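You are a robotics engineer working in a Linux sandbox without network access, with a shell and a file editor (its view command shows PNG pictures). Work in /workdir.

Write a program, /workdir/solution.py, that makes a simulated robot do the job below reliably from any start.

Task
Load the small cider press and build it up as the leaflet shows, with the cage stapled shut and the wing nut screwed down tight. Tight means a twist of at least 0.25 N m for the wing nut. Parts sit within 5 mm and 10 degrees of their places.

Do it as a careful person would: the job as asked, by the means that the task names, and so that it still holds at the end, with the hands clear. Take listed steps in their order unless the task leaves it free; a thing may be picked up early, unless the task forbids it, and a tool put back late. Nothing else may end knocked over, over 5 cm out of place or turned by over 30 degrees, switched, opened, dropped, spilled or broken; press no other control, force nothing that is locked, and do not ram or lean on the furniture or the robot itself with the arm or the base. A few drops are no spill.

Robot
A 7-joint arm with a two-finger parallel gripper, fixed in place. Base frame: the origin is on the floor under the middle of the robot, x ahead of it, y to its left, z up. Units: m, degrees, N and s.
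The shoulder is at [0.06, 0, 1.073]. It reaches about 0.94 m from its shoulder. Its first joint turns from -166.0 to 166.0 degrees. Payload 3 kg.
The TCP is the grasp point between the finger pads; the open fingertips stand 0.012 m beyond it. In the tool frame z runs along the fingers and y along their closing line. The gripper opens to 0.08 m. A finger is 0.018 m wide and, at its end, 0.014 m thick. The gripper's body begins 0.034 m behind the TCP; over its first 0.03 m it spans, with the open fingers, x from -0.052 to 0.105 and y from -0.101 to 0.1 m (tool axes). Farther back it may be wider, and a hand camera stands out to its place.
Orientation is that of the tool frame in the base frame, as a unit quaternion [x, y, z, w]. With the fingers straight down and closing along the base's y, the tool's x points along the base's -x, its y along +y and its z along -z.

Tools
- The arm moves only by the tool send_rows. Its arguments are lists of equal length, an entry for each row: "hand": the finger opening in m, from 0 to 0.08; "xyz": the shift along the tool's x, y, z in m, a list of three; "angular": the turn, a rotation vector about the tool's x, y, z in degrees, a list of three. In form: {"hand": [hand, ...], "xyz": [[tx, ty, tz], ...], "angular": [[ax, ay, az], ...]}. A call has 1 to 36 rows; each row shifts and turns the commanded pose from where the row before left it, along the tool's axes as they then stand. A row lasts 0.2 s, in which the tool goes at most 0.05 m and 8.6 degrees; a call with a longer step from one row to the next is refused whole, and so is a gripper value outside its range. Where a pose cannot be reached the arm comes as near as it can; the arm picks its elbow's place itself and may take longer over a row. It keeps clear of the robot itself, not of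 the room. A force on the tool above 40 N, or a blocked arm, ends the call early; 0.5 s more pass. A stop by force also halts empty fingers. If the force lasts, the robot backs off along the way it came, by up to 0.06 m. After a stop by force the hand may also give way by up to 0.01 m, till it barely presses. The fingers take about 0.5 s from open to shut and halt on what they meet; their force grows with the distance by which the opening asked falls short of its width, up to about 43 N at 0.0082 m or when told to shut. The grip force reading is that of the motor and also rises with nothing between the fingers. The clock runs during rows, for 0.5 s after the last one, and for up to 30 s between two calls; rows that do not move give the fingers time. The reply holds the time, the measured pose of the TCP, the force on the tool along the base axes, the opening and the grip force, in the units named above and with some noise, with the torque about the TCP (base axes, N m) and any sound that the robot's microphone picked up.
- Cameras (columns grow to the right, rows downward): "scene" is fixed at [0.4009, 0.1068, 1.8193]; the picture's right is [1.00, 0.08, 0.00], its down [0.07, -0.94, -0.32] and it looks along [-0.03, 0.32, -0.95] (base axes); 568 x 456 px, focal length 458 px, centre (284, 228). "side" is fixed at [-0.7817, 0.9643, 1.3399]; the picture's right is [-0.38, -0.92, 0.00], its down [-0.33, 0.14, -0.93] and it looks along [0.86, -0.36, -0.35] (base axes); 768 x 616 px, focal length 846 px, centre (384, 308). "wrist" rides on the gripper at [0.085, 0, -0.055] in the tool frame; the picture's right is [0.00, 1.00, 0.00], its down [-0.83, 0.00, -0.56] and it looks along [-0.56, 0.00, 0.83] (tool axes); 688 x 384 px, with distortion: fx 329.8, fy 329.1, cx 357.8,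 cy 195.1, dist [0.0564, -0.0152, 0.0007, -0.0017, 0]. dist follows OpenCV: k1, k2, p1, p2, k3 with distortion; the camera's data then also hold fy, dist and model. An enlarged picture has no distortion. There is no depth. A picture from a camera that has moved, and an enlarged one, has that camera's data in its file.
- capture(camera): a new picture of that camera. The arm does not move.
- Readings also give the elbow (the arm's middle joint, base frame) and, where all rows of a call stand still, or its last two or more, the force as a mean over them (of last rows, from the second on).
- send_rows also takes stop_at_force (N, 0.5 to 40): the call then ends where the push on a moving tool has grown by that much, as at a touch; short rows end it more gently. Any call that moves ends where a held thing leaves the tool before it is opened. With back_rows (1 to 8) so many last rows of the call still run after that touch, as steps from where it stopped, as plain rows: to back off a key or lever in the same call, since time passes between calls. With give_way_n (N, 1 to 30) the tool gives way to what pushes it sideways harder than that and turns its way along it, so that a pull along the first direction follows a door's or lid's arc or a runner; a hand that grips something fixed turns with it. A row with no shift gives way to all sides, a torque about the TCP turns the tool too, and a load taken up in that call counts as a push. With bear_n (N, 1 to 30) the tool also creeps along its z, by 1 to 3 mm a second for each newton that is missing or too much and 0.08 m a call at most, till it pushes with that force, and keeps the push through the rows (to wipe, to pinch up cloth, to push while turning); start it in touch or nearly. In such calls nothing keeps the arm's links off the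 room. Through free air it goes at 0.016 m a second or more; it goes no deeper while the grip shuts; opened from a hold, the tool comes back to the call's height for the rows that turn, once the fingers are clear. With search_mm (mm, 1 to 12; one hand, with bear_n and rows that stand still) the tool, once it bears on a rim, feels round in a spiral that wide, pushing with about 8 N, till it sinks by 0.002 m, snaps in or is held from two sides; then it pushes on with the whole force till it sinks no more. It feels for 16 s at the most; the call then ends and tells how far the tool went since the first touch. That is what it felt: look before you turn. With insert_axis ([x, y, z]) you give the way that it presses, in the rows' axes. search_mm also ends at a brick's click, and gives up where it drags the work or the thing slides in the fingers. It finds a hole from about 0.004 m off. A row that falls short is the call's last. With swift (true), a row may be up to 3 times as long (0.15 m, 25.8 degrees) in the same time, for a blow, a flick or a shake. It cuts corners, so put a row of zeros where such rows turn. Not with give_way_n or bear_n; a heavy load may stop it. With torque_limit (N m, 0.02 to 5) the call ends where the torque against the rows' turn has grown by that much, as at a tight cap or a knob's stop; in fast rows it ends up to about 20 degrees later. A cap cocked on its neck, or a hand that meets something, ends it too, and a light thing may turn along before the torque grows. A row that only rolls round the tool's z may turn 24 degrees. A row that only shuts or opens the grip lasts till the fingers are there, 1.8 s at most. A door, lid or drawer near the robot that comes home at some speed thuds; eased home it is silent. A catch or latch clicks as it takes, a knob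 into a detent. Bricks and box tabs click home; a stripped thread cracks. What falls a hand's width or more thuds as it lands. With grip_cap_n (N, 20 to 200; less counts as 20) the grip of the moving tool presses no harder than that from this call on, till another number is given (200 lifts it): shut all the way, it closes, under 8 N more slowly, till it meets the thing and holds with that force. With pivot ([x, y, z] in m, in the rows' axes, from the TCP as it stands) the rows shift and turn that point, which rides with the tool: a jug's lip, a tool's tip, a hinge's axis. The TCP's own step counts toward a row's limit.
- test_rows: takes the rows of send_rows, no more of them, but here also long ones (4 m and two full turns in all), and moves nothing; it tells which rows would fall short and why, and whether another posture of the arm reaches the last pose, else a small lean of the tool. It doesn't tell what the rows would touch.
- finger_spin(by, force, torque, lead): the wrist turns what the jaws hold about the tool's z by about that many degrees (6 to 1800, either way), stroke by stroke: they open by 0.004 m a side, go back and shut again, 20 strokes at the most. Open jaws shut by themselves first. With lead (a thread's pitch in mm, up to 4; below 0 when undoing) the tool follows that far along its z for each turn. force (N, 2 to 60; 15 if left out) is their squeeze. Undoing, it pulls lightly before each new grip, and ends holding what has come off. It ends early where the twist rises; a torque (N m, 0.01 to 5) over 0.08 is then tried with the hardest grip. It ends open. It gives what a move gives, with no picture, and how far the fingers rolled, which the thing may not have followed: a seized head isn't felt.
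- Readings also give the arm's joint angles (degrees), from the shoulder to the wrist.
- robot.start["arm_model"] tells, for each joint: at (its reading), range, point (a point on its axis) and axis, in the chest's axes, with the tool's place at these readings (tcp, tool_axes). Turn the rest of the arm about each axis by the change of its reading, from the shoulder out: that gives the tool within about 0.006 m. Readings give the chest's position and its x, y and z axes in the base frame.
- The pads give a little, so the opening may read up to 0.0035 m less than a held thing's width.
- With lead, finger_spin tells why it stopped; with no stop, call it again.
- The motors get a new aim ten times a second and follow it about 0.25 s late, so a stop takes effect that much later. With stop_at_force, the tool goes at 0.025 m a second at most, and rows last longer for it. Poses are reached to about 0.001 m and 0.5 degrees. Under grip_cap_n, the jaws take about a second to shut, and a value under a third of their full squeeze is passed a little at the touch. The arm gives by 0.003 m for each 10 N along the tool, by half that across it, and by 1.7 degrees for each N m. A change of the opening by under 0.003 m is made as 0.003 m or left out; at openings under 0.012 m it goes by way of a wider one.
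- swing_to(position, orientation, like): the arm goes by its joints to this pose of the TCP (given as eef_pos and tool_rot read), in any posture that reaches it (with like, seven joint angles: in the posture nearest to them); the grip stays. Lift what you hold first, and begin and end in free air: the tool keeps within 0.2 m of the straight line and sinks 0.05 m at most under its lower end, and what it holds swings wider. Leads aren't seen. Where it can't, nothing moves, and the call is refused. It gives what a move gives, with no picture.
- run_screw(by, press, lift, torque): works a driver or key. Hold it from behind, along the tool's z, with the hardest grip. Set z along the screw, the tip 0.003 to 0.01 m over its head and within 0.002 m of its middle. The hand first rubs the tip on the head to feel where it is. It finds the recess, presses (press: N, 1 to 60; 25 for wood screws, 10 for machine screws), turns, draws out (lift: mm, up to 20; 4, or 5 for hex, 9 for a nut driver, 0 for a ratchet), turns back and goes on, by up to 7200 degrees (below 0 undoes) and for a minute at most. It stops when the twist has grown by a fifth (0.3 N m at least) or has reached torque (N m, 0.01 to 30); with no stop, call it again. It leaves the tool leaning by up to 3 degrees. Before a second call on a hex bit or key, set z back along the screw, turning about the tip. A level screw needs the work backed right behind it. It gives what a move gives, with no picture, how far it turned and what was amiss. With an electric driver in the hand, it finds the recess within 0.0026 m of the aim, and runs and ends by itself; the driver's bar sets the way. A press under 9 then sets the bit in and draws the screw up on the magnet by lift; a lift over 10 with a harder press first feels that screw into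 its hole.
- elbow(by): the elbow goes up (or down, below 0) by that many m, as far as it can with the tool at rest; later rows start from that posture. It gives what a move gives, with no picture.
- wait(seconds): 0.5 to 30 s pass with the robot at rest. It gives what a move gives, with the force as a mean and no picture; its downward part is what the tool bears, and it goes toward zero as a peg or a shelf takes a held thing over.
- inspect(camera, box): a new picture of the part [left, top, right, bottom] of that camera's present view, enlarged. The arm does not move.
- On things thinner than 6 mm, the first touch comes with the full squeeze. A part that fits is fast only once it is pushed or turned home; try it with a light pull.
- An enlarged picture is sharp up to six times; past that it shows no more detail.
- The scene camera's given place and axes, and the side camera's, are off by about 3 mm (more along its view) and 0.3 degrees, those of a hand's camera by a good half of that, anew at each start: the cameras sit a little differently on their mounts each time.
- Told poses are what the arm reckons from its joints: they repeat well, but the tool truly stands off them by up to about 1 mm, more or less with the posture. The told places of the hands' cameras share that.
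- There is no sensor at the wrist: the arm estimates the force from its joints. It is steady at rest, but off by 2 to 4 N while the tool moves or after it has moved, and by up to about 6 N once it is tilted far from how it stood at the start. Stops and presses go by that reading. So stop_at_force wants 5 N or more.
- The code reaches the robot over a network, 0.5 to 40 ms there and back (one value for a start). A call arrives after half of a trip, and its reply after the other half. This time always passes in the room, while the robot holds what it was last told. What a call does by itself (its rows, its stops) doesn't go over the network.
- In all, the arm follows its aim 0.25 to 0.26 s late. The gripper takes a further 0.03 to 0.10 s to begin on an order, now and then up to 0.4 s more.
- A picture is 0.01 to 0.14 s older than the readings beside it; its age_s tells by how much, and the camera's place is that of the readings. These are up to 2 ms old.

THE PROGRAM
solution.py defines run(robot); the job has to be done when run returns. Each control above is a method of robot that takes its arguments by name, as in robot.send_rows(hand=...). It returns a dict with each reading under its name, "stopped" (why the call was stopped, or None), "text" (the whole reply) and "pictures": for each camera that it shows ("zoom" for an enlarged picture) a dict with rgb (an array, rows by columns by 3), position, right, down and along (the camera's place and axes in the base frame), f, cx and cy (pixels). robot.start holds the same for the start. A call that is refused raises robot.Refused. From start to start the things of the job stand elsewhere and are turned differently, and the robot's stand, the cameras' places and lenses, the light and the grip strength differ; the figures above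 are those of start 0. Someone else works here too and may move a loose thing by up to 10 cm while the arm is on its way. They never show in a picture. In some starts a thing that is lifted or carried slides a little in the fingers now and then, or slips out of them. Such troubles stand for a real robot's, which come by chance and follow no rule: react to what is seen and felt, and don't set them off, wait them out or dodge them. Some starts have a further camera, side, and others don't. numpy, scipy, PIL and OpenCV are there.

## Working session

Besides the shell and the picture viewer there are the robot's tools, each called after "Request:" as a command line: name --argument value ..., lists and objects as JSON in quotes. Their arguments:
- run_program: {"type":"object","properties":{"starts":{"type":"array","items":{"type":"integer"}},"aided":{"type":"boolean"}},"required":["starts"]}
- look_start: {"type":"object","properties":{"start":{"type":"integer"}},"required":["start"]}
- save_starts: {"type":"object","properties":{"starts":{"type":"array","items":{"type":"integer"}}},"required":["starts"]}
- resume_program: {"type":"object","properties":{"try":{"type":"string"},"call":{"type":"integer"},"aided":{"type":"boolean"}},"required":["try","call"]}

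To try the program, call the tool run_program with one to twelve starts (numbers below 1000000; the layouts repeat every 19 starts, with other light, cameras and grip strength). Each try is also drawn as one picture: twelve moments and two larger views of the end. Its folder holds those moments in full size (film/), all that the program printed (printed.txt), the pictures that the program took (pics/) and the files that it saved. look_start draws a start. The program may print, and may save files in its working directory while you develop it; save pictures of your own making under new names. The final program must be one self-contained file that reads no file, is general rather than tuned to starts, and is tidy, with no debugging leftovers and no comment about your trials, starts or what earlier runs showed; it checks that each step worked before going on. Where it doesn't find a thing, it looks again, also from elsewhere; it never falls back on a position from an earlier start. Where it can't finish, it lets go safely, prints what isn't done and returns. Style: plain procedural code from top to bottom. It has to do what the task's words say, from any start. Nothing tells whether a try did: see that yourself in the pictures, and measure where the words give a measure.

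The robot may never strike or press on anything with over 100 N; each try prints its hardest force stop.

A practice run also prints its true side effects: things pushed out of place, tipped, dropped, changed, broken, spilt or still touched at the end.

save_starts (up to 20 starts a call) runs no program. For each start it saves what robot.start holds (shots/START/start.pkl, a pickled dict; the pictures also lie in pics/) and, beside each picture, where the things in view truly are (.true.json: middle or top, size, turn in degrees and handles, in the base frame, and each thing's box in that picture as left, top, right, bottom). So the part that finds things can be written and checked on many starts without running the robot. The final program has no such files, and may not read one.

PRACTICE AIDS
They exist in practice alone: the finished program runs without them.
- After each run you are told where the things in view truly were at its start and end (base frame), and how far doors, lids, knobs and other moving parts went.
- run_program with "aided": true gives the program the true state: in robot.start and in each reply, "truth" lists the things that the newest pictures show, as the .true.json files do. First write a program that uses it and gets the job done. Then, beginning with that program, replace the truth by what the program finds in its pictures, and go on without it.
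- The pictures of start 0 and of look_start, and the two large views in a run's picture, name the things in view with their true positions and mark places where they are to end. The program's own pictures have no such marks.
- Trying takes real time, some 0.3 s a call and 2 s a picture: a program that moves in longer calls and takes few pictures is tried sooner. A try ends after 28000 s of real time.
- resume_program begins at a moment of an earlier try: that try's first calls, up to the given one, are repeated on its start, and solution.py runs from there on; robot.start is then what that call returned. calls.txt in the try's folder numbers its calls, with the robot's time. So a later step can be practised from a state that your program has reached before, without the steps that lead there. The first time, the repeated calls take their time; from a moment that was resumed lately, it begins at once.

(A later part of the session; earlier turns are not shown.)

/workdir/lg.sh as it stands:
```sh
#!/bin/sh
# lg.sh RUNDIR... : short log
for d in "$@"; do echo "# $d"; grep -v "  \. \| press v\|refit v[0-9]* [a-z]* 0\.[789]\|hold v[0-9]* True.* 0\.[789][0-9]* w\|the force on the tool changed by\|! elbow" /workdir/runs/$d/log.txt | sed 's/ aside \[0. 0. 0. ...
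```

```bash
cd /workdir && cat src/a_head.py src/f_plan.py
```

```text
"""Load a small cider press and build it up as its leaflet shows.

Every thing is modelled as a few convex solids. Their edges are fitted to the
pictures to find the parts, on the bench, in the hand and in the press, and the
same solids give the clearances from which grasps and ways are chosen.
Shapes are written in mm; everything else is in m, N and degrees.
"""
from itertools import product

import cv2
import numpy as np
from numpy.linalg import inv as inverse
from scipy.sparse.csgraph import dijkstra
from scipy.spatial import ConvexHull
from scipy.spatial.transform import Rotation

MM = 0.001
BENCH = 0.74



# ---------------------------------------------------------------- choosing grasps

ORDER = ('bundle', 'cage', 'staple', 'board', 'block', 'plate', 'nut')

# Where the parts go in the press: x and z in mm; a second one goes opposite the first.
PLACES = dict(bundle=(0, FLOOR), cage=(0, FLOOR), staple=(EYE_X, FLOOR + EYE_TOP), board=(0, FLOOR + 62),
              block=(19.1, FLOOR + 94), plate=(0, FLOOR + 114), nut=(0, FLOOR + 145))
COUNTS = dict(bundle=2, cage=2, staple=2, board=2, block=2, plate=1, nut=1)

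# The way into the press, as offsets (mm) from the place. The hand stops at the first and looks, and goes straight down from the last.
# A cage half pushes its bundle home, and comes down well clear of the tray's rib.
WAYS_IN = dict(
    bundle=[(0, 6, 28), (0, 3, 14), (0, 0, 9)],
    cage=[(0, 7, 24), (0, 5, 16), (0, -3, 15), (0, -3, 7), (0, 2, 6.5)],
    staple=[(0, 0, 30), (0, 0, 24)],
    board=[(0, 4, 42), (0, 0, 34)],
    block=[(0, 0, 16), (0, 0, 9)],
    plate=[(0, 0, 57), (0, 0, 51)],
    nut=[(0, 0, 22), (0, 0, 16)])

# Where the fingers can hold a part: the point (mm), the direction of the pads' faces, the width (mm) and a cost.
HOLDS = dict(
    bundle=[((0, 31, 52), 0, 46, 0)] + [((x, 30.5, 56), 0, 45, 0.3) for x in (-19, 19)],
    cage=[((*spun(np.array([0, 61.2]), a), 86), a, 9, abs(a) / 40) for a in SLAT_ANGLES[1:-1]],
    staple=[((0, 0, 16), 0, 28, 0), ((0, 0, 22.5), 90, 10, 0.5)],
    board=[((x, 25, 32), 0, 14, abs(x) / 50) for x in (-32, -19.3, 0, 19.3, 32)] + [((0, 25, 44.7), 90, 16, 3)],
    block=[((0, y, 19.5), 90, 18, abs(y) / 50) for y in (-38, -30, -21, 0, 21, 30, 38)],
    plate=[((0, 0, 22.5), a, 28, 0) for a in range(0, 180, 20)],
    nut=[((0, 0, 16), 0, 26, 0), ((0, 0, 19), 90, 58, 1.5)])
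# The same for a part that has fallen over: a point between the pads (mm), the line that they close along, and the width (mm).
PINCHES = dict(
    bundle=[],
    cage=[((*spun(np.array([0, 61.2]), a), z), (*spun(np.array([0, 1]), a), 0), 8) for a in SLAT_ANGLES[[0, -1]] for z in (38, 52)],
    staple=[((0, 0, 15), (0, 1, 0), 28), ((0, 4, 18), (1, 0, 0), 10)],
    board=[((x, 30, 6), (0, 1, 0), 47) for x in (-15, 0, 15)] + [((0, 47, 6), (0, 0, 1), 12)],
    block=[((0, y, z), line, width) for y in (-39, -27, 27, 39) for z, line, width in ((19.5, (1, 0, 0), 18), (10, (0, 0, 1), 20))],
    plate=[((0, 0, 4), (*line, 0), 56) for line in circle(1, corners=12)[:6]] + [((0, 20, 4), (0, 0, 1), 8)],
    nut=[((0, 0, 19), (*spun(np.array([1, 0]), a), 0), 58) for a in (0, 12, -12)] + [((x, 0, 19), (0, 0, 1), 22) for x in (-23, 23)])
LEANS = (0, 9, -9, 17, -17, 24, -24, 31, -31, 38, -38, 45, -45, 52, 60)
TIPS = [(0, angle) for angle in (0, 4, -4, 8, -8, 12, -12)]
SKEWS = TIPS[:5] + [(angle, 0) for angle in (20, -20, 35, -35, 48, -48, 58, -58)]
FIRST_ROLL, LAST_ROLL = -135, 45  # of the last joint, in screwing


def places_of(w, kind):
    x, z = PLACES[kind]
    return [w['press']['pose'] @ turn(z=180 * side) @ shift(x * MM, 0, z * MM) for side in range(COUNTS[kind])]


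def free_places(w, kind):
    taken = [middle_of(thing) for thing in w['things'] if thing['kind'] == kind and thing.get('placed')]
    return [place for place in places_of(w, kind)
            if all(np.linalg.norm(apply(place, SHAPES[kind]['middle']) - point) > 0.015 for point in taken)]


def loose(w, kinds=ORDER):
    return [thing for thing in w['things'] if thing['kind'] in kinds and not thing.get('placed')]


def in_press(w, thing):
    return np.linalg.norm((middle_of(thing) - w['press']['pose'][:3, 3])[:2]) < 0.082


def on_bench(w, thing):
    return not in_press(w, thing) and (thing['kind'] != 'staple' or fallen(thing))


def twins(kind, pose):
    """The poses in which a part does the same in the press."""
    return [pose @ turn(z=angle) for angle in range(0, 360, 30 if kind in ('plate', 'nut') else SYMMETRY.get(kind, 360))]


def upright_grasps(kind):
    """The grasps of a standing part, in its frame. A long part should be seen along its longer side."""
    for (point, yaw, width, cost), flip, lean in product(HOLDS[kind], (0, 180), LEANS):
        pose = tool_pose(np.array(point) * MM, yaw + flip, lean)
        behind = max(0, (pose[:3, 3] - SHAPES[kind]['middle']) @ turn(z=yaw + flip)[:3, 0]) * dict(cage=1, block=0.2).get(kind, 0)
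        yield dict(pose=pose, width=width * MM, lean=lean, pinch=False, down=UPRIGHT, later=0,
                   cost=cost + abs(lean) / 70 + 0.15 * (lean < 0) + behind / 0.008)


def bench_room(tool, opening):
    """How much the hand at a pose has to spare above the bench."""
    return min(lowest([(HAND, tool)]) - 0.006, lowest(fingers(tool, opening)) - 0.0008)


def better_attitudes(kind, down):
    """The (cost, down) of the attitudes in which a fallen part is best let go: upright, or tilted so that it comes upright.

    A block on its side has to be stood on end first.
    """
    if kind == 'staple':
        return []
    if kind == 'block':
        return [(0, UPRIGHT)] + [(2, (0, side, 0)) for side in (1, -1) if abs(down[1]) < 0.5]
    middle, corners = SHAPES[kind]['middle'], SHAPES[kind]['corners']
    foot = cv2.convexHull(np.float32(corners[corners[:, 2] < MM, :2]))
    tilted = [(angle / 30, (*np.tan(np.radians(angle)) * side, -1)) for angle in (15, 30, 45, 55, 65) for side in circle(1, corners=12)]
    return [(0, UPRIGHT)] + [(cost, line) for cost, line in tilted
                             if cv2.pointPolygonTest(foot, middle[:2] + middle[2] * np.array(line[:2]), True) > MM]


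def fallen_grasps(kind, down):
    """The grasps of a fallen part, each with the best attitude in which it can be set down again."""
    lying, attitudes = raised(resting(kind, down), BENCH), better_attitudes(kind, down)
    for (point, line, width), flip, lean in product(PINCHES[kind], (1, -1), LEANS):
        point, line = apply(lying, np.array(point) * MM), flip * lying[:3, :3] @ line
        if abs(line[2]) < 0.45:
            tool = tool_pose(point, np.degrees(np.arctan2(line[0], -line[1]))) @ turn(x=-np.degrees(np.arcsin(line[2])))
            tool = tool @ shift(z=min(0, bench_room(tool @ turn(y=lean), width * MM + 0.008) - 0.0008) / -tool[2, 2]) @ turn(y=lean)
            x, _, z = apply(inverse(tool), point)
            if abs(x) < 0.008 and z < 0.0095:
                pose = inverse(lying) @ tool
                usable = ((cost, new) for cost, new in attitudes if bench_room(raised(resting(kind, new), BENCH) @ pose, width * MM + 0.006) > 0.001)
                later, new = next(usable, (6, down))
                last_lean = 180 - tilt_of(resting(kind, new) @ pose if later < 6 else pose)
                yield dict(pose=pose, width=width * MM, lean=lean, pinch=True, down=new, later=later,
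                           cost=abs(lean) / 140 + last_lean / 60 + np.hypot(x, z) / 0.015)


def grasps_of(w, thing):
    """The grasps of a part as it lies, the cheapest first."""
    kind, key = thing['kind'], (thing['kind'], *down_of(thing).round(1) * fallen(thing))
    if key not in w['grasps']:
        grasps = fallen_grasps(kind, down_of(thing)) if fallen(thing) else upright_grasps(kind)
        grasps = [g for g in grasps if clearance(gripper(g['pose'], g['width'] + 0.005), [(SHAPES[kind], np.eye(4))]) > 0.0004]
        w['grasps'][key] = sorted(grasps, key=lambda grasp: grasp['cost'])
    return w['grasps'][key]


def column_room(bodies, obstacles, least, most):
    """The least gap, up to most, that some bodies have on a way straight up; it stops at one under the least."""
    for height in (0, 0.02, 0.05, 0.09, 0.01, 0.035, 0.07, 0.12):
        most = clearance([(shape, raised(pose, height)) for shape, pose in bodies], obstacles, most)
        if most < least:
            break
    return most


def tightness(w, tool, opening, obstacles):
    """0 where the arm has ample room to come straight down to a pose, more where it has less, and infinite where it can't."""
    if bench_room(tool, opening) < 0:
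        return np.inf
    stretches = [wrist_distance(w['chain'], raised(tool, height)) for height in (0, 0.1, 0.2)]
    if max(stretches[:2]) > REACH:
        return np.inf
    hand_room = column_room([(HAND, tool)], obstacles, 0.003, 0.009)
    if hand_room < 0.003:
        return np.inf
    finger_room = column_room(fingers(tool, opening), obstacles, 0.0006, 0.003)
    joints = posture(w['chain'], tool)
    arm_room = 0 if joints is None else arm_clearance(w['chain'], joints, obstacles, 0.02)
    if finger_room < 0.0006 or arm_room < 0.005:
        return np.inf
    above = posture(w['chain'], raised(tool, 0.07))
    if above is None or abs(above[6] - joints[6]) > 45:
        return np.inf
    return ((0.009 - hand_room) / 0.004 + (0.003 - finger_room) / 0.002 + (0.02 - arm_room) / 0.01
            + max(0, max(stretches) - 0.69) / 0.03 + max(0, 25 - joints[5]) / 12 + max(0, abs(joints[6] + 45) - 140) / 30)


def way_out(w, thing, pose, tool, width):
    """The level shift that a part needs before it can be lifted straight up, or None."""
    if not on_bench(w, thing):
        return np.zeros(3)
    obstacles, part = obstacles_of(w, [thing]), [(SHAPES[thing['kind']], pose)]
    least = min(clearance([(part[0][0], raised(pose, 0.002))], obstacles, 0.002), 0.002) - 0.0005
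    if column_room([(part[0][0], raised(pose, 0.004))], obstacles, least, 0.002) >= least:
        return np.zeros(3)
    outward = bearing_from(w['press']['pose'], apply(pose, part[0][0]['middle']))
    for length in (0.01, 0.02, 0.035):
        for angle in (0, 40, -40, 80, -80):
            aside = length * turn(z=outward + angle)[:3, 0]
            if max(wrist_distance(w['chain'], shift(*aside) @ raised(tool, height)) for height in (0, 0.1)) > REACH:
                continue
            ways = [[(shape, shift(*(share * aside + [0, 0, 0.002])) @ p) for shape, p in part + gripper(tool, width)] for share in (0.3, 0.65, 1)]
            if all(clearance(bodies, obstacles, 0.002) >= least for bodies in ways) and column_room(ways[-1], obstacles, 0.003, 0.003) >= 0.003:
                return aside
    return None


def bearing_from(pose, point):
    return np.degrees(np.arctan2(point[1] - pose[1, 3], point[0] - pose[0, 3]))


def gripped(thing, grasp, skew):
    """A part's pose once the fingers have closed on it, turning and tipping it by the two angles of the skew."""
    tool = thing['pose'] @ grasp['pose']
    tip = turn(*skew[1] * np.cross(tool[:3, 1], [0, 0, 1]))
    return shift(*tool[:3, 3]) @ turn(z=skew[0]) @ tip @ shift(*-tool[:3, 3]) @ thing['pose']


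def tool_for(pick):
    tool = gripped(pick['thing'], pick['grasp'], pick['skew']) @ pick['grasp']['pose']
    return raised(tool, max(0, -bench_room(tool, pick['opening'])))


def cost_of_skew(skew):
    return abs(skew[0]) / 12 + abs(skew[1]) / 3


def pick_option(w, thing, grasp, skew=(0, 0)):
    """How to pick a part up by a grasp, or None."""
    tool = gripped(thing, grasp, skew) @ grasp['pose']
    if wrist_distance(w['chain'], tool) > REACH:
        return None
    pose, obstacles = gripped(thing, grasp, (skew[0], 0)), obstacles_of(w, [thing])
    angle = np.radians(abs(skew[0]) + abs(skew[1]))
    for spare, cost in ((0.014, 0), (0.006, 0.6)):
        opening = max(grasp['width'] / np.cos(angle) + 0.02 * np.tan(angle) + spare, 0.014)
        if opening > 0.08 or clearance(gripper(tool, opening), [body(thing)], 0.002) < 0.0003:
            continue
        if grasp['pinch'] and column_room(gripper(tool, opening), [body(thing)], 0.001, 0.001) < 0.001:
            continue
        cost += tightness(w, tool, opening, obstacles) + cost_of_skew(skew)
        swept = [(SHAPES[thing['kind']], gripped(thing, grasp, (share * skew[0], 0))) for share in (0.33, 0.67, 1) if skew[0]]
        if np.isfinite(cost) and clearance(swept, obstacles, 0.002) >= 0.002:
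            aside = way_out(w, thing, pose, tool, grasp['width'])
            if aside is not None:
                return dict(thing=thing, grasp=grasp, skew=skew, opening=opening, aside=aside, cost=cost + grasp['cost'])
    return None


def release_opening(width):
    return max(width + 0.004, 0.013)


def set_down_pose(w, kind, place):
    """Where a part is let go: a little off the tray's rib. The second bundle leaves room for a finger beside the first."""
    offset = dict(bundle=0.8, cage=0.7, board=0.5).get(kind, 0) * MM
    for first in w['things']:
        if kind == first['kind'] == 'bundle' and first.get('placed'):
            ends = apply(inverse(place) @ first['pose'], [[-0.025, 0, 0], [0.025, 0, 0]])
            offset = np.clip(0.0032 + ends[:, 1].max(), 0.001, 0.005)
    return place @ shift(y=offset)


def cost_of_placing(w, thing, grasp, goal):
    """How tight it is to put a part at a goal in the press by a grasp."""
    kind, obstacles, opening = thing['kind'], obstacles_of(w, [thing]), release_opening(grasp['width'])
    pose = set_down_pose(w, kind, goal)
    cost = tightness(w, pose @ grasp['pose'], opening, obstacles)
    aside = pose @ shift(y=WAYS_IN[kind][0][1] * MM, z=0.01)
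    return max(cost, tightness(w, aside @ grasp['pose'], grasp['width'], obstacles)) if np.isfinite(cost) else cost


def best_goal(w, thing, grasp, places, start):
    """The cheapest (cost, goal) at which a part, coming from the tool pose start, can be put into one of the places."""
    kind, best = thing['kind'], (np.inf, None)
    for goal in (twin for place in places for twin in twins(kind, place)):
        cost = cost_of_placing(w, thing, grasp, goal)
        if cost < best[0]:
            tool = set_down_pose(w, kind, goal) @ grasp['pose']
            turning = abs(state_of(w['chain'], tool, posture(w['chain'], tool))[3] - start[3]) / PER_DEGREE
            cost += turning / 600 + turning ** 2 * abs(grasp['lean']) / 1.5e6
            best = min(best, (cost, goal), key=lambda b: b[0])
    return best


def plan_direct(w, things, places, skews=((0, 0),)):
    """The best way to take one of some parts straight to one of the places, or None."""
    best, choices = None, [(skew, grasp, thing) for thing in things for skew in skews[:1 if fallen(thing) else None] for grasp in grasps_of(w, thing)]
    for skew, grasp, thing in sorted(choices, key=lambda c: cost_of_skew(c[0]) + c[1]['cost']):
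        if best and grasp['cost'] + cost_of_skew(skew) + 0.3 >= best['cost']:
            break
        pick = pick_option(w, thing, grasp, skew)
        if pick and (best is None or pick['cost'] < best['cost']):
            tool = tool_for(pick)
            pick['cost'] += best_goal(w, thing, grasp, places, state_of(w['chain'], tool, posture(w['chain'], tool)))[0]
            if pick['cost'] < (best['cost'] if best else np.inf):
                best = pick
    return best


def best_pick(w, thing, enough=0.0):
    """The best way to pick a part up and set it down elsewhere, or None; the search ends at one that costs no more than enough."""
    best = None
    for skew, grasp in product(SKEWS[:1 if fallen(thing) else None], grasps_of(w, thing)):
        if best is None or enough < best['cost'] > grasp['cost'] + grasp['later'] + cost_of_skew(skew):
            pick = pick_option(w, thing, grasp, skew)
            if pick and (best is None or pick['cost'] + grasp['later'] < best['cost']):
                best = dict(pick, cost=pick['cost'] + grasp['later'])
    return best


def best_placings(w, thing, places):
    """The few cheapest (cost, grasp) for putting a part into the press, or for righting it, wherever it comes from."""
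    found = []
    for grasp in grasps_of(w, thing):
        if len(found) > 3 and grasp['cost'] > found[3][0]:
            break
        costs = [cost_of_placing(w, thing, grasp, twin) for place in places for twin in twins(thing['kind'], place)[::3 if thing['kind'] in ('plate', 'nut') else 1]]
        cost = grasp['cost'] + min(costs + [3 + grasp['later']] * (fallen(thing) and grasp['later'] < 6))
        found = sorted(found + [(cost, grasp)] * bool(np.isfinite(cost)), key=lambda f: f[0])
    return [(cost, grasp) for cost, grasp in found[:4] if cost < found[0][0] + 1]


def built_up_to(w, kind):
    """The world as it will be when it is the turn of a kind of part."""
    done = ORDER[:ORDER.index(kind)]
    things = [thing for thing in w['things'] if thing['kind'] not in done]
    return dict(w, things=things + [dict(kind=k, pose=place, placed=True) for k in done for place in places_of(w, k)])


def spot_on_bench(w, thing, grasp):
    """A free pose on the bench at which a part can be set down by a grasp, and from which it is well taken on; or None."""
    kind, shape, chain = thing['kind'], SHAPES[thing['kind']], w['chain']
    rest = resting(kind, grasp['down'])
    settled = rest if tilt_of(rest) > 70 else resting(kind, UPRIGHT)
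    later, obstacles = built_up_to(w, kind), obstacles_of(w, [thing])
    later['things'] = [other for other in later['things'] if other is not thing]
    placings = best_placings(later, dict(kind=kind, pose=settled), free_places(w, kind))
    tool = w['tool'] if thing is w['held'] else thing['pose'] @ grasp['pose']
    yaw = twist_and_lean(tool)[0] - twist_and_lean(rest @ grasp['pose'])[0]
    choices = []
    for point in shifts_within(0.6, 0.035) + w['press']['pose'][:3, 3]:
        radius, from_press = bearing(chain, point)[1], np.linalg.norm(point - w['press']['pose'][:3, 3])
        if 0.42 < radius < 0.76 and from_press > 0.2 and cv2.pointPolygonTest(w['bench'], point[:2], True) > shape['radius'] - 0.02:
            cost = 3 * np.linalg.norm(point[:2] - tool[:2, 3]) + 4 * abs(radius - 0.58)
            choices += [(cost + abs(wrap(angle)) / 200, shift(*point) @ turn(z=yaw + angle)) for angle in range(0, 360, 20)]
    best = np.inf, None
    for cost, spot in sorted(choices, key=lambda c: c[0]):
        if cost > best[0] - 1:
            break
        if clearance([(shape, spot @ settled)], obstacles, 0.035) >= 0.035:
            cost += tightness(w, spot @ rest @ grasp['pose'], grasp['width'] + 0.006, obstacles)
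            if cost < best[0]:
                picks = [(placing - g['cost'], pick_option(later, dict(kind=kind, pose=spot @ settled), g)) for placing, g in placings]
                cost += min([placing + pick['cost'] - placings[0][0] for placing, pick in picks if pick], default=np.inf)
                best = min(best, (cost, spot @ rest), key=lambda c: c[0])
    return best[1]
```

```bash
cd /workdir && cat src/h_handle.py src/i_run.py
```

```text
# ---------------------------------------------------------------- picking up and setting down

GRIP = dict(bundle=25)
RESTS_ON = dict(staple='cage', board='cage', block='board')
NUDGES = [(0, 0, 0), (0, 0, 0), (0, 1.5, 0), (0, -1.5, 0), (1.8, 0, 0), (-1.8, 0, 0)]
DOWN_WITHIN = dict(bundle=2, cage=1.5, staple=3.3, board=2, block=2.5, plate=3.3, nut=3.3)  # mm above its place, at the first try


def rise(w, height):
    """Go straight up, with care while the fingers are still beside something."""
    top = raised(w['aim'], height)
    return move(w, [raised(w['aim'], min(height, 0.025))], 0.006, stop_at_force=15) and (height <= 0.025 or move(w, [top], 0.02))


def holding(w):
    """Whether the fingers still hold their part. If they don't, it is taken as lost below them."""
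    thing = w['held']
    if thing and w['width'] < 0.4 * thing['grasp']['width']:
        pose = w['tool'] @ thing['in_hand']
        thing.update(pose=shift(*pose[:2, 3], BENCH) @ turn(z=yaw_of(pose)), lost=True)
        w.update(held=None, dropped=True)
        set_fingers(w, 0.03)
    return w['held'] is not None


def reach_for(w, pick):
    """Bring the open fingers round a part, looking twice on the way. Returns False if it has moved or something is in the way."""
    thing, planned = pick['thing'], tool_for(pick)
    if not travel(w, raised(planned, 0.07)):
        pick['grasp']['cost'] += 2
        return False
    set_fingers(w, pick['opening'])
    for height in (0.028, 0):
        if not find_near(w, wrist_view(w), thing):
            return False
        distance, angle = apart(planned, tool_for(pick))
        if distance > 0.007 or angle > 7:
            return False
        if not move(w, [raised(tool_for(pick), max(height, 0.022)), raised(tool_for(pick), height)], 0.005, stop_at_force=12):
            pick['grasp']['cost'] += 2
            return False
    settle(w)
    return True


def roll_block(block):
    """Take a block to lie a quarter turn further round: its 18 and 20 mm sides look alike, but the fingers tell them apart."""
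    x, y, z = down_of(block)
    rest = resting('block', (0, np.sign(y), 0) if abs(y) > 0.5 else UPRIGHT if abs(x) > 0.5 else (1, 0, 0))
    angle = yaw_of(block['pose'] @ inverse(rest)) + 90 if abs(y) > 0.5 else yaw_of(block['pose'] @ turn(z=90)) - 90
    block['pose'] = shift(*middle_of(block)[:2], BENCH) @ turn(z=angle) @ rest


def pick_up(w, pick):
    """Grip a part and lift it. Returns False, with empty fingers, if that fails."""
    thing, grasp = pick['thing'], pick['grasp']
    if reach_for(w, pick):
        set_fingers(w, 0, grip_cap_n=GRIP.get(thing['kind'], 200))
        if thing['kind'] == 'block' and w['dropped'] and (w['width'] > 0.0184) != (grasp['width'] > 0.019) and w['width'] > 0.015:
            roll_block(thing)
        elif abs(w['width'] - grasp['width']) < 0.005:
            thing.update(in_hand=inverse(w['tool']) @ gripped(thing, grasp, pick['skew']), grasp=grasp, placed=False)
            thing['in_hand'][1, 3] = inverse(grasp['pose'])[1, 3]
            w['held'] = thing
            way = [shift(*pick['aside'] * share) @ raised(w['aim'], 0.003) for share in (0, 1)]
            move(w, way + [raised(way[-1], 0.03)], 0.006)
            if holding(w):
                see_hold(w, wrist_view(w))
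            return holding(w)
        else:
            grasp['cost'] += 1
        set_fingers(w, pick['opening'])
    rise(w, max(0.005, tool_for(pick)[2, 3] + 0.07 - w['aim'][2, 3]))
    return False


def adapted(w, kind, goal):
    """A part's goal in the press, made to suit the parts that it rests on as they were seen."""
    poses = [inverse(goal) @ thing['pose'] for thing in w['things'] if thing['kind'] == RESTS_ON.get(kind) and thing.get('placed')]
    if kind in ('staple', 'block'):
        x, y = (EYE_X, EYE_Y) if kind == 'staple' else (PLACES['block'][0], 25)
        ends = [min(apply(pose, np.array([[-x, y, 0], [x, y, 0]]) * MM), key=lambda p: abs(p[0])) for pose in poses]
        low, high = sorted(ends, key=lambda p: p[1])
        middle, (across, along, _) = (low + high) / 2, high - low
        return goal @ shift(middle[0], middle[1] * (kind == 'staple')) @ turn(z=-np.degrees(np.arctan2(across, along)))
    if kind == 'board':
        cage = min(poses, key=lambda pose: abs(yaw_of(pose)))
        return goal @ shift(0.7 * cage[0, 3], 0.5 * cage[1, 3] + 0.5 * MM)
    return set_down_pose(w, kind, goal)


def lower(w, goal_now, way, at_press):
    """Carry the held part along a way in, to the pose that goal_now gives, till it bears.

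    Where it bears too soon, it is lifted, looked at and tried again a little
    to one side. Returns whether it got all the way down.
    """
    thing = w['held']

    def tool_at(offset, nudge=(0, 0, 0)):
        goal = goal_now()
        return shift(*turn(z=yaw_of(goal))[:3, :3] @ np.add(offset, nudge) * MM) @ goal @ inverse(thing['in_hand'])

    for attempt, nudge in enumerate(NUDGES):
        for _ in range(3):
            if not (travel(w, tool_at(way[0])) and holding(w)):
                return False
            view = wrist_view(w)
            if not see_hold(w, view):
                return False
            if at_press:
                see_press(w, view, RESTS_ON.get(thing['kind']))
            distance, angle = apart(w['aim'], tool_at(way[0]))
            if distance < 0.006 and angle < 6:
                break
        top = tool_at(way[0])
        if clearance([(HAND, tool_at((0, 0, 0)))], obstacles_of(w)) < 0.001:
            return False
        if move(w, [tool_at(offset, nudge) for offset in way], 0.004, stop_at_force=10):
            settle(w)
            move(w, [tool_at((*way[-1][:2], -3), nudge)], 0.0025, stop_at_force=8)
        if not holding(w):
            return False
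        above = (w['tool'] - tool_at((0, 0, 0)))[2, 3]
        print(thing['kind'], 'down', round(above / MM, 1))
        if above < (DOWN_WITHIN[thing['kind']] + 0.3 * attempt + 3 * (not at_press)) * MM:
            if at_press and thing['kind'] == 'cage':
                move(w, [tool_at((0, 0, max(above, 0) / MM + 0.4))], 0.001, stop_at_force=8)
            return True
        move(w, [raised(w['aim'], 0.004), top], 0.005, stop_at_force=15)
    return False


def let_go(w):
    """Open the fingers a little and take the hand up, first drawing it back if some of the part lies above the fingers."""
    thing = w['held']
    thing['pose'], w['held'] = w['tool'] @ thing['in_hand'], None
    set_fingers(w, release_opening(w['width']))
    if thing['grasp']['pinch']:
        ways = [w['aim'] @ shift(z=-back) for back in (0, 0.01, 0.02, 0.03, 0.045)]
        clear = [tool for tool in ways if column_room(gripper(tool, w['opening'] + 0.002), [body(thing)], 0.001, 0.001) >= 0.001]
        move(w, (clear + ways[-1:])[:1], 0.005, stop_at_force=12)
    rise(w, 0.07)


def put_on_bench(w, spot):
    """Set the held part down at a pose outside the press. Returns whether the hand is empty."""
    thing = w['held']
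    if lower(w, lambda: spot, WAYS_IN['staple'] if thing['kind'] == 'staple' else [(0, 0, 22), (0, 0, 6)], False):
        let_go(w)
        thing.update(pose=spot, lost=5 < tilt_of(spot) < 70)
        if not thing['lost']:
            find_near(w, wrist_view(w), thing)
    return not holding(w)


def present_grasp(w):
    return dict(w['held']['grasp'], pose=inverse(w['held']['in_hand']))


def put_in_press(w):
    """Put the held part into a free place and see that it sits there. Returns whether the hand is empty."""
    thing, kind, grasp = w['held'], w['held']['kind'], w['held']['grasp']
    distance, angle = apart(grasp['pose'], inverse(thing['in_hand']))
    held_by = grasp if distance < 0.003 and angle < 4.5 else present_grasp(w)
    goal = best_goal(w, thing, held_by, free_places(w, kind), state_of(w['chain'], w['aim'], w['joints']))[1]
    if goal is None:
        return False
    place = inverse(w['press']['pose']) @ goal
    if not lower(w, lambda: adapted(w, kind, w['press']['pose'] @ place), WAYS_IN[kind], True):
        grasp['cost'] += 1
        return not holding(w)
    let_go(w)
    thing.update(pose=adapted(w, kind, w['press']['pose'] @ place), placed=kind != 'nut')
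    if kind == 'nut':
        return True
    view = wrist_view(w)
    see_press(w, view)
    thing['lost'] = not shows(w, view, thing, 0.18)
    thing['placed'] = not thing['lost'] and sits_at(thing, w['press']['pose'] @ place)
    error = inverse(w['press']['pose'] @ place) @ thing['pose']
    print(kind, thing['placed'], (error[:3, 3] / MM).round(1), round(yaw_of(error), 1))
    return True


# ---------------------------------------------------------------- the wing nut

PITCH, NUT_SEAT = 1.75 * MM, (FLOOR + 135) * MM
TWIST = 0.6  # as the arm reads it; well over what is asked, since the reading is rough
LEAD = 30  # the fingers take the hub this far round towards the wings, which they push once the hub slips


def see_nut(w, nut):
    """Open the fingers wide of the wings and place the nut on the spindle. Returns how far it stands above the plate."""
    set_fingers(w, 0.068)
    view = wrist_view(w)
    see_press(w, view)
    shape, others = SHAPES['nut'], others_in_view(w, nut)
    black = (likeness(view, 'nut') - 0.3) * ~silhouette(view, view['hand'])
    poses = [shift(*w['press']['pose'][:2, 3], nut['pose'][2, 3]) @ turn(z=yaw_of(nut['pose']) + angle) for angle in range(-90, 90, 3)]
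    pose = max(poses, key=lambda pose: black[silhouette(view, [(shape, pose)])].sum())
    nut['pose'] = fit(view, shape, pose, others, (0.3, 0.3, 2, 0.01, 0.01, 2), SPREADS[1:])
    nut['lost'] = edge_support(view, *body(nut), others) < 0.4
    return nut['pose'][2, 3] - BENCH - NUT_SEAT


def grip_nut(w, nut):
    """Roll the open hand back round the nut, to where a stroke begins, and close it. Returns whether it holds the hub."""
    back = (w['joints'][6] + yaw_of(w['aim']) - yaw_of(nut['pose']) + LEAD - FIRST_ROLL + 45) % 180 + FIRST_ROLL - 45 - w['joints'][6]
    tool = tool_pose(apply(nut['pose'], [0, 0, 0.016]), yaw_of(w['aim']))
    send(w, [tool @ turn(z=angle) for angle in np.linspace(0, back, int(abs(back) / 22) + 2)])
    settle(w)
    set_fingers(w, 0)
    return abs(w['width'] - 0.026) < 0.005


def tighten(w, idle):
    """Turn on in small steps, reading the twist at rest. Returns whether the nut is tight."""
    for _ in range(10):
        send(w, [w['aim'] @ turn(z=2.5)] * 3)
        if w['moment'][2] - idle > TWIST:
            return True
    return False


def screw_down(w, nut):
    """Run the nut, which has been set on the spindle, down in half turns and tighten it."""
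    point, idle, tight = apply(nut['pose'], [0, 0, 0.016]), [0.0], False
    tool = tool_pose(point, bearing(w['chain'], point)[0] + 225)
    require(travel(w, raised(tool, 0.05)), 'the wing nut cannot be reached')
    set_fingers(w, 0.068)
    move(w, [tool], 0.008, stop_at_force=12)
    for _ in range(26):
        gap = see_nut(w, nut)
        if tight or nut['lost']:
            break
        if not grip_nut(w, nut):
            continue
        in_hand, near = inverse(w['tool']) @ nut['pose'], gap < 0.0014
        start = raised(w['aim'], -0.001 if gap > 0.0095 else 0)  # a light push, for the thread to take
        angles = np.arange(0, LAST_ROLL - w['joints'][6], 5 if near else 15)[1:]
        if send(w, [start @ turn(z=angle) @ shift(z=PITCH * angle / 360) for angle in angles], torque_limit=0.45):
            idle.append(w['moment'][2])
        elif gap < 0.003:
            tight = tighten(w, np.median(idle))
        nut['pose'] = w['tool'] @ in_hand
    nut['placed'] = tight and gap < 0.002 and not nut['lost']
    rise(w, 0.07)
    require(nut['placed'] or nut['lost'], 'the wing nut is not tight')


# ---------------------------------------------------------------- the job

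def shift_part(w, pick, spot=None):
    """Pick a part up and put it into the press, or at a spot on the bench if one is given or the press won't take it."""
    thing, origin = pick['thing'], pick['thing']['pose']
    if not pick_up(w, pick) or (spot is None and put_in_press(w)):
        return
    thing['moves'] = thing.get('moves', 0) + 1
    if spot is not None and put_on_bench(w, spot):
        return
    spot = spot_on_bench(w, thing, present_grasp(w)) if on_bench(w, thing) or thing['kind'] != 'staple' else None
    require(put_on_bench(w, origin if spot is None else spot), f"a {thing['kind']} cannot be set down")


def move_aside(w, thing, most=np.inf):
    """Move a part to where it is better taken from, if there is a pick that costs no more than most. Returns whether there is."""
    pick = best_pick(w, thing, 1.5)
    spot = spot_on_bench(w, thing, pick['grasp']) if pick and pick['cost'] <= most else None
    if spot is not None:
        shift_part(w, pick, spot)
    return spot is not None


def next_step(w, kind):
    """Do one thing towards putting a part of this kind into the press."""
    for thing in loose(w, ORDER[3:]) if kind in ORDER[:2] else []:
        near = np.linalg.norm((middle_of(thing) - w['press']['pose'][:3, 3])[:2]) < 0.33
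        if near and not best_pick(built_up_to(w, thing['kind']), thing, 8) and move_aside(w, thing):
            return
    things, places = loose(w, [kind]), free_places(w, kind)
    if kind == 'nut' and np.linalg.norm(middle_of(things[0]) - apply(places[0], SHAPES['nut']['middle'])) < 0.012:
        screw_down(w, things[0])
        return
    pick = plan_direct(w, things, places, TIPS if kind == 'staple' else TIPS[:1])
    if pick and kind != 'staple' and pick['cost'] > 3 and not pick['thing'].get('moves'):
        needless = pick['cost'] - best_placings(w, pick['thing'], places)[0][0]
        if needless > 2.5 and move_aside(w, pick['thing'], needless - 2):
            return
    if pick:
        shift_part(w, pick)
    else:
        things.sort(key=lambda thing: thing.get('moves', 0))
        if not any(move_aside(w, thing) for thing in things if kind != 'staple' or fallen(thing)):
            w['doubts'] += 1
            require(w['doubts'] < 4, f'no {kind} can be reached')
            for thing in things:
                thing['lost'] = True


def build(w):
    for kind in ORDER:
        for _ in range(14):
            if missing_kinds(w) or any(thing.get('lost') for thing in w['things']):
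                look_round(w)
            if not free_places(w, kind):
                break
            next_step(w, kind)
        require(not free_places(w, kind), f'a {kind} is not in its place')


def new_world(robot):
    start = robot.start
    w = dict(robot=robot, chain=arm_chain(start), lens=start['pictures'], things=[], grasps={}, held=None, opening=0.08, doubts=0, dropped=False,
             mount_error=dict(scene=np.eye(4), wrist=np.eye(4)))
    read_arm(w, start)
    w.update(aim=w['tool'], mount=inverse(w['tool']) @ camera_pose(start['pictures']['wrist']))
    return w


def stand_clear(w):
    """Set down what the hand may still hold, and take the hand up."""
    if holding(w):
        spot = spot_on_bench(w, w['held'], present_grasp(w))
        if spot is None or not put_on_bench(w, spot):
            move(w, [raised(w['aim'], BENCH - w['aim'][2, 3])], 0.005, stop_at_force=8)
            set_fingers(w, release_opening(w['width']))
    elif w['opening'] == 0:
        set_fingers(w, release_opening(w['width']))
    rise(w, max(0.01, BENCH + 0.3 - w['aim'][2, 3]))


def run(robot):
    w = new_world(robot)
    try:
        survey(w)
        build(w)
        print('The press is built up and the wing nut is tight.')
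    except (RuntimeError, robot.Refused) as trouble:
        left = [kind for kind in ORDER if sum(thing['kind'] == kind and bool(thing.get('placed')) for thing in w['things']) < COUNTS[kind]]
        print(f"Not done: {trouble}. Still to be fitted: {', '.join(left)}.")
    stand_clear(w)
```

```bash
cd /workdir && W=190 ./lg.sh 035_start42 | grep -v "nut gap\|found v[0-9]* \[\]" | awk '$1>150' | head -40; W=190 ./lg.sh 035_start50 | grep -v "nut gap\|found v[0-9]* \[\]" | awk '$1>174' | head -40
```

```text
154 staple True [-0.3 -0.4  0. ] 1.1
154 == pick board [0.637, 0.016, 0.758] at [-19.  25.  32.] lean 17 cost 1.7
173 board down 0.3
177 board True [-0.5  0.7  0. ] -0.1
177 == pick board [0.449, 0.557, 0.758] at [19. 25. 32.] lean -17 cost 3.4 aside [-9.9  17.38  0.  ]
187 refit v41 board 0.68 [-0.1 -1.5 -0. ] [-0.   0.   1.9]
189 == look round ['board']
196 found v42 [('board', [0.449, 0.558, 0.758], 61, None)]
196 == pick board [0.449, 0.558, 0.758] at [19. 25. 32.] lean -17 cost 3.3 aside [-9.87 17.39  0.  ]
204 refit v44 board 0.68 [ 1.1 -2.7 -0. ] [-0.   0.   3.5]
206 == look round ['board']
213 found v45 [('board', [0.449, 0.558, 0.758], 61, None)]
213 == pick board [0.449, 0.558, 0.758] at [19. 25. 32.] lean -17 cost 3.3 aside [-9.95 17.35  0.  ]
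223 == look round ['board']
230 found v48 [('board', [0.449, 0.558, 0.758], 61, None)]
230 == pick board [0.449, 0.558, 0.758] at [19. 25. 32.] lean -17 cost 3.3 aside [-9.92 17.37  0.  ]
238 refit v50 board 0.66 [ 0.  -0.9 -0. ] [0.  0.  1.5]
240 == look round ['board']
247 found v51 [('board', [0.449, 0.557, 0.758], 61, None)]
247 == pick board [0.449, 0.557, 0.758] at [19. 25. 32.] lean -17 cost 3.3 aside [-9.9  17.38  0.  ]
255 refit v53 board 0.63 [ 0.3 -1.6 -0. ] [0.  0.  2.1]
257 == look round ['board']
264 found v54 [('board', [0.448, 0.558, 0.758], 61, None)]
264 == pick board [0.448, 0.558, 0.758] at [19. 25. 32.] lean -17 cost 3.4 aside [-9.99 17.32  0.  ]
272 refit v56 board 0.59 [ 0.4 -1.8 -0. ] [0.  0.  2.4]
274 == look round ['board']
281 found v57 [('board', [0.449, 0.558, 0.758], 61, None)]
281 == pick board [0.449, 0.558, 0.758] at [19. 25. 32.] lean -17 cost 3.3 aside [-9.88 17.39  0.  ]
289 refit v59 board 0.65 [ 0.3 -1.9 -0. ] [-0.   0.   2.7]
291 == look round ['board']
298 found v60 [('board', [0.449, 0.558, 0.758], 61, None)]
298 == pick board [0.449, 0.558, 0.758] at [19. 25. 32.] lean -17 cost 3.4 aside [-9.92 17.37  0.  ]
306 refit v62 board 0.68 [ 1.3 -2.2 -0. ] [-0.   0.   3.1]
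308 == look round ['board']
315 found v63 [('board', [0.449, 0.557, 0.758], 61, None)]
315 == pick board [0.449, 0.557, 0.758] at [19. 25. 32.] lean -17 cost 3.4 aside [-9.87 17.39  0.  ]
323 refit v65 board 0.67 [ 0.3 -0.6 -0. ] [0.  0.  1.1]
325 == look round ['board']
332 found v66 [('board', [0.449, 0.558, 0.758], 60, None)]
332 == pick board [0.449, 0.558, 0.758] at [19. 25. 32.] lean -17 cost 3.3 aside [-9.9  17.38  0.  ]
176 staple True [-0.4  0.7  0. ] 0.6
176 == pick board [0.743, 0.102, 0.758] at [-19.  25.  32.] lean 17 cost 1.8
193 board down -0.3
197 board True [ 0.2  0.5 -0. ] -0.3
197 == pick board [0.408, 0.616, 0.758] at [19. 25. 32.] lean 0 cost 0.8 aside [-1.31  9.91  0.  ]
208 == bench [0.26 0.66]
213 board down 0.1
217 == pick board [0.244, 0.632, 0.758] at [ 0. 25. 32.] lean 0 cost 0.2
228 == bench [0.26 0.66]
232 board down -0.3
236 == pick board [0.244, 0.631, 0.758] at [ 0. 25. 32.] lean 0 cost 0.2
245 == bench [0.26 0.66]
249 board down -0.1
253 == pick board [0.244, 0.631, 0.758] at [ 0. 25. 32.] lean 0 cost 0.2
264 == bench [0.26 0.66]
269 board down -0.2
273 == pick board [0.244, 0.631, 0.758] at [ 0. 25. 32.] lean 0 cost 0.2
283 == bench [0.26 0.66]
288 board down 0.0
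292 == pick board [0.245, 0.632, 0.758] at [ 0. 25. 32.] lean 0 cost 0.2
301 == bench [0.26 0.66]
307 board down 0.8
311 == pick board [0.243, 0.631, 0.758] at [ 0. 25. 32.] lean 0 cost 0.2
321 == bench [0.26 0.66]
325 board down 0.4
329 == pick board [0.244, 0.631, 0.758] at [ 0. 25. 32.] lean 0 cost 0.2
339 == bench [0.26 0.66]
345 board down -0.0
349 == pick board [0.244, 0.631, 0.758] at [ 0. 25. 32.] lean 0 cost 0.1
358 == bench [0.26 0.66]
364 board down 0.1
368 == pick board [0.244, 0.631, 0.758] at [ 0. 25. 32.] lean 0 cost 0.1
378 == bench [0.26 0.66]
383 board down -0.5
387 == pick board [0.243, 0.631, 0.758] at [ 0. 25. 32.] lean 0 cost 0.1
396 == bench [0.26 0.66]
402 board down 0.3
406 == pick board [0.244, 0.631, 0.758] at [ 0. 25. 32.] lean 0 cost 0.1
417 == bench [0.26 0.66]
423 board down -0.2
```

```bash
cd /workdir && cat src/g_look.py; cat dev/t21.py
```

```text
# ---------------------------------------------------------------- looking

LOOSE = ('plate', 'bundle', 'bundle', 'holder', 'board', 'board', 'cage', 'cage', 'block', 'block', 'nut', 'staple', 'staple')


def require(done, what):
    if not done:
        raise RuntimeError(what)


def scene_aim(w):
    lens = w['lens']['scene']
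    return lens['position'] + lens['along'] * (BENCH - lens['position'][2]) / lens['along'][2]


def park(w):
    """Take the arm out of the scene camera's view of the bench."""
    middle = bearing(w['chain'], scene_aim(w))[0]
    azimuth = middle - 100 * (1 if middle > 0 else -1)
    return travel(w, tool_pose(apply(shift(*w['chain']['points'][0]) @ turn(z=azimuth), [0.42, 0, 0.08]), azimuth + 180))


def look_at(w, point, distance, choices):
    """Aim the wrist camera at a point, by the first of some (yaw from the robot's line, lean) that it can reach."""
    for yaw, lean in choices:
        tool = tool_pose([0, 0, 0], bearing(w['chain'], point)[0] + yaw, lean)
        tool[:3, 3] = point - apply(tool @ w['mount'], [0, 0, distance])
        if posture(w['chain'], tool) is not None and clearance(gripper(tool, 0.08), obstacles_of(w)) > 0.017 and travel(w, tool):
            return True
    return False


def staples_in(holder):
    return [holder @ shift(0, y * MM, 26 * MM) for y in (-28, 28)]


def measure_press(w):
    """Look at the press from three sides, to place it exactly and to learn how the wrist camera sits."""
    shape, press, views = SHAPES['press'], w['press']['pose'], []
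    for yaw in (90, 180, 270):
        if look_at(w, apply(press, [0, 0, 0.08]), 0.33, [(yaw, 15), (yaw, 0), (yaw + 0.3 * (180 - yaw), 0)]):
            views.append(wrist_view(w, apply(press, shape['corners'])))
    require(len(views) > 1, 'the press cannot be looked at')
    press = match_edges(views[1], shape, [press], shifts_within(0.018, MM))[0]
    w['mount_error']['wrist'], press = calibrate(views, press)
    require(min(edge_support(view, shape, press) for view in views) > 0.5, 'the press is not where it was seen')
    correction = shift(*(press - w['press']['pose'])[:3, 3])
    told = camera_pose(w['lens']['scene'])
    w['mount_error']['scene'] = inverse(told) @ correction @ told
    for thing in w['things']:
        thing['pose'] = correction @ thing['pose']
    w['press']['pose'] = press


def bench_view(w):
    park(w)
    return scene_view(w, scene_aim(w) + level(circle(0.62), 0))


def survey(w):
    """Find the press, the leaflet and the parts."""
    for _ in range(3):
        view = bench_view(w)
        press = find_press(view, w['chain'], scene_aim(w), 0.5)
        if press is not None:
            break
    require(press is not None, 'the press is not to be seen')
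    w['press'] = dict(kind='press', pose=press)
    w['things'] = [w['press'], dict(kind='leaflet', pose=find_leaflet(view, press)[1])]
    find_missing(w, view, press[:3, 3], 0.62, 0.3, False)
    w['bench'] = cv2.convexHull(np.float32(np.vstack([apply(pose, shape['corners']) for shape, pose in obstacles_of(w)])[:, :2]))
    measure_press(w)


def others_in_view(w, thing):
    """All that may hide a thing, with what the hand holds."""
    return obstacles_of(w, [thing]) + (carried(w, w['tool'])[3:] if thing is not w['held'] else [])


def refit(w, view, thing, reach=0.008):
    """Place a thing anew if the picture shows it near its last place. Returns how well it does, or 0."""
    shape, others = SHAPES[thing['kind']], others_in_view(w, thing)
    centre = shift(*middle_of(thing))
    turned = [centre @ turn(z=angle) @ inverse(centre) @ thing['pose'] for angle in (-6, -3, 0, 3, 6)]
    poses = [thing['pose'], *match_edges(view, shape, turned, shifts_within(reach, max(MM, reach / 14)), others, 2)]
    poses = [fit(view, shape, pose, others) for pose in poses]
    mark, pose = max(((edge_support(view, shape, pose, others), pose) for pose in poses), key=lambda f: f[0])
    if mark < 0.45:
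        return 0
    thing['pose'] = pose
    return mark


def shows(w, view, thing, least):
    """Whether a picture shows a thing, in shape and colour, close to where it is thought to be. It is placed anew if so."""
    return bool(refit(w, view, thing)) and evidence(view, thing['kind'], thing['pose'], others_in_view(w, thing)) > least


def find_near(w, view, thing):
    """Place a loose thing by a wrist picture, also if it has been moved. One that isn't in it is marked as lost."""
    last, others = thing['pose'], others_in_view(w, thing)
    mark = refit(w, view, thing, 0.008 if in_press(w, thing) else 0.025)
    if mark < 0.7 and on_bench(w, thing):
        found, pose = search(view, thing['kind'], apply(last, SHAPES[thing['kind']]['middle']), 0.14, others, [down_of(thing)])
        if found > max(0.5, 1.1 * evidence(view, thing['kind'], thing['pose'], others)):
            thing['pose'], mark = pose, found
    if thing['kind'] == 'plate':
        thing['pose'] = thing['pose'] @ turn(z=-yaw_of(inverse(last) @ thing['pose']) * (abs(last[2, 2]) > 0.9))
    thing['lost'] = not mark or evidence(view, thing['kind'], thing['pose'], others) < 0.2
    if thing['lost'] and thing['kind'] == 'staple' and not (fallen(thing) or in_press(w, thing)):
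        for other in loose(w, ['holder', 'staple']):
            other['lost'] = True
    return not thing['lost']


def missing_kinds(w):
    kinds = list(LOOSE)
    for thing in w['things']:
        if thing['kind'] in kinds:
            kinds.remove(thing['kind'])
    return kinds


def find_missing(w, view, centre, reach, least=0.5, fallen_too=True):
    """Add the missing things that a picture shows: on the bench about a centre, in the staples' holder, or in the press."""
    w['things'] += find_parts(view, [kind for kind in missing_kinds(w) if kind != 'staple'], centre, reach, obstacles_of(w), least, fallen_too)
    seats = [('staple', pose) for holder in loose(w, ['holder']) for pose in staples_in(holder['pose'])]
    if view['camera'] == 'wrist':
        seats += [(kind, place) for kind in [k for k in ORDER if free_places(w, k)][:1] for place in free_places(w, kind)]
    for kind, seat in seats:
        thing = dict(kind=kind, pose=seat)
        taken = any(np.linalg.norm(middle_of(other) - middle_of(thing)) < 0.012 for other in loose(w, [kind]))
        if kind in missing_kinds(w) and not taken and shows(w, view, thing, 0.35):
            w['things'].append(dict(thing, placed=kind != 'nut' and in_press(w, thing) and sits_at(thing, seat)))
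    if fallen_too and 'holder' not in missing_kinds(w):
        w['things'] += find_parts(view, [kind for kind in missing_kinds(w) if kind == 'staple'], centre, reach, obstacles_of(w), least, True)


def look_over(w, point, yaw, least=0.5):
    """Look for the missing things about a point with the wrist camera."""
    if missing_kinds(w) and look_at(w, point, 0.3, product((yaw, yaw + 40, yaw - 40), (15, 0, -15))):
        find_missing(w, wrist_view(w), point, 0.2, least)


def look_round(w):
    """Look for what is lost or missing: where it was, then with the scene camera, then all over the bench."""
    lost = [thing for thing in w['things'] if thing.get('lost')]
    rise(w, max(0.01, BENCH + 0.16 - w['aim'][2, 3]))
    w['things'] = [thing for thing in w['things'] if not any(thing is other for other in lost)]
    for yaw, thing in product((180, 270, 90), lost[:2]):
        look_over(w, middle_of(thing), yaw)
    for yaw, least in ((180, 0.5), (90, 0.3)):
        if missing_kinds(w):
            find_missing(w, bench_view(w), w['press']['pose'][:3, 3], 0.62, least)
        for x, y in product((0, 0.3, -0.3), (0, -0.2, 0.2)):
            look_over(w, apply(w['press']['pose'], [x, y, 0]), yaw, least + 0.1 * (least < 0.5))
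    require(not missing_kinds(w), f"not found: {', '.join(missing_kinds(w))}")


def see_hold(w, view):
    """Find how the held part sits in the fingers. Returns whether the picture shows it there.

    Its distance from the camera is the least sure, so that is left as it was unless it has clearly changed.
    """
    held, tool = w['held'], view['tool']
    shape, last = SHAPES[held['kind']], tool @ held['in_hand']
    poses = [last]
    for _ in range(2):
        poses = [fit_motion(view, [(shape, pose)], tool, (5, 0.7, 5, 1.5, 8, 2)) @ pose for pose in poses]
        mark, best = max(((edge_support(view, shape, pose), pose) for pose in poses), key=lambda f: f[0] - apart(f[1], last)[1] / 150)
        if mark > 0.7:
            break
        slides = shifts_within(0.012, 1.5 * MM)[:, [0, 2, 1]] @ tool[:3, :3].T
        poses = [best, *match_edges(view, shape, [tool @ turn(y=angle) @ held['in_hand'] for angle in range(-24, 25, 4)], slides, count=4),
                 *match_edges(view, shape, [last], slides)]
    steady = fit_motion(view, [(shape, last)], tool @ turn(y=-50), (5, 0.7, 0.03, 1.5, 8, 2)) @ last
    if apart(steady @ inverse(held['in_hand']), tool)[0] < 0.0018 and edge_support(view, shape, steady) > mark - 0.15:
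        best = steady
    if mark > 0.4:
        held['in_hand'] = inverse(tool) @ best
    return mark > 0.4


def see_press(w, view, kind=None):
    """Move the press, with all that is in it, to where this picture shows it: the arm's own error differs with its posture.

    Then the parts of a kind in it, if one is given, are placed one by one.
    """
    group = [thing for thing in w['things'] if thing is w['press'] or thing.get('placed')]
    motion = fit_motion(view, [body(thing) for thing in group], w['press']['pose'], (0.5, 0.5, 0.01, 0.01, 0.01, 0.01),
                        carried(w, w['tool'])[3:], (1.5, 1, 0.7, 0.5))
    for thing in group:
        thing['pose'] = motion @ thing['pose']
    for thing in group:
        if thing['kind'] == kind:
            thing['pose'] = fit(view, *body(thing), others_in_view(w, thing), (0.5, 0.5, 0.01, 0.01, 0.01, 0.5), (1.5, 1, 0.7, 0.5))


def sits_at(thing, place):
    middle = apply(place, SHAPES[thing['kind']]['middle'])
    turned = abs(wrap(yaw_of(thing['pose']) - yaw_of(place))) * (thing['kind'] != 'plate')
    most, angle = dict(bundle=(0.0055, 6), cage=(0.003, 2)).get(thing['kind'], (0.0036, 6))  # a bundle has yet to be pushed home
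    return np.linalg.norm(middle_of(thing) - middle) < most and turned < angle
exec(open('/workdir/dev/load.py').read())
import time
np.set_printoptions(precision=2,suppress=True,linewidth=200)
def wload(run,n):
    w=pickle.load(open(sorted(glob.glob(f'/workdir/runs/{run}*/w{n:03d}.pkl'),key=len)[0],'rb'));w['grasps']={};return w
if __name__=='__main__':
    w=wload(sys.argv[1],int(sys.argv[2]));kind=sys.argv[3]
    for t in loose(w,[kind]):
        print(t['pose'],t.get('lost'),'down',down_of(t))
        t0=time.time();p=plan_direct(w,[t],free_places(w,kind));print('direct',p and (p['cost'],p['grasp']['lean']),time.time()-t0)
        t0=time.time();p=best_pick(w,t,1.5);print('pick',p and (p['cost'],p['grasp']['lean'],p['grasp']['down'],p['grasp']['later'],p['grasp']['pose'][:3,3]/MM),time.time()-t0)
        if p:
            t0=time.time();s=spot_on_bench(w,t,p['grasp']);print('spot',s,time.time()-t0)
            later=built_up_to(w,kind)
            rest=resting(kind,p['grasp']['down'])
            print([(round(c,1),g['lean'],g['pose'][:3,3]/MM) for c,g in best_placings(later,dict(kind=kind,pose=rest),free_places(w,kind))])
```

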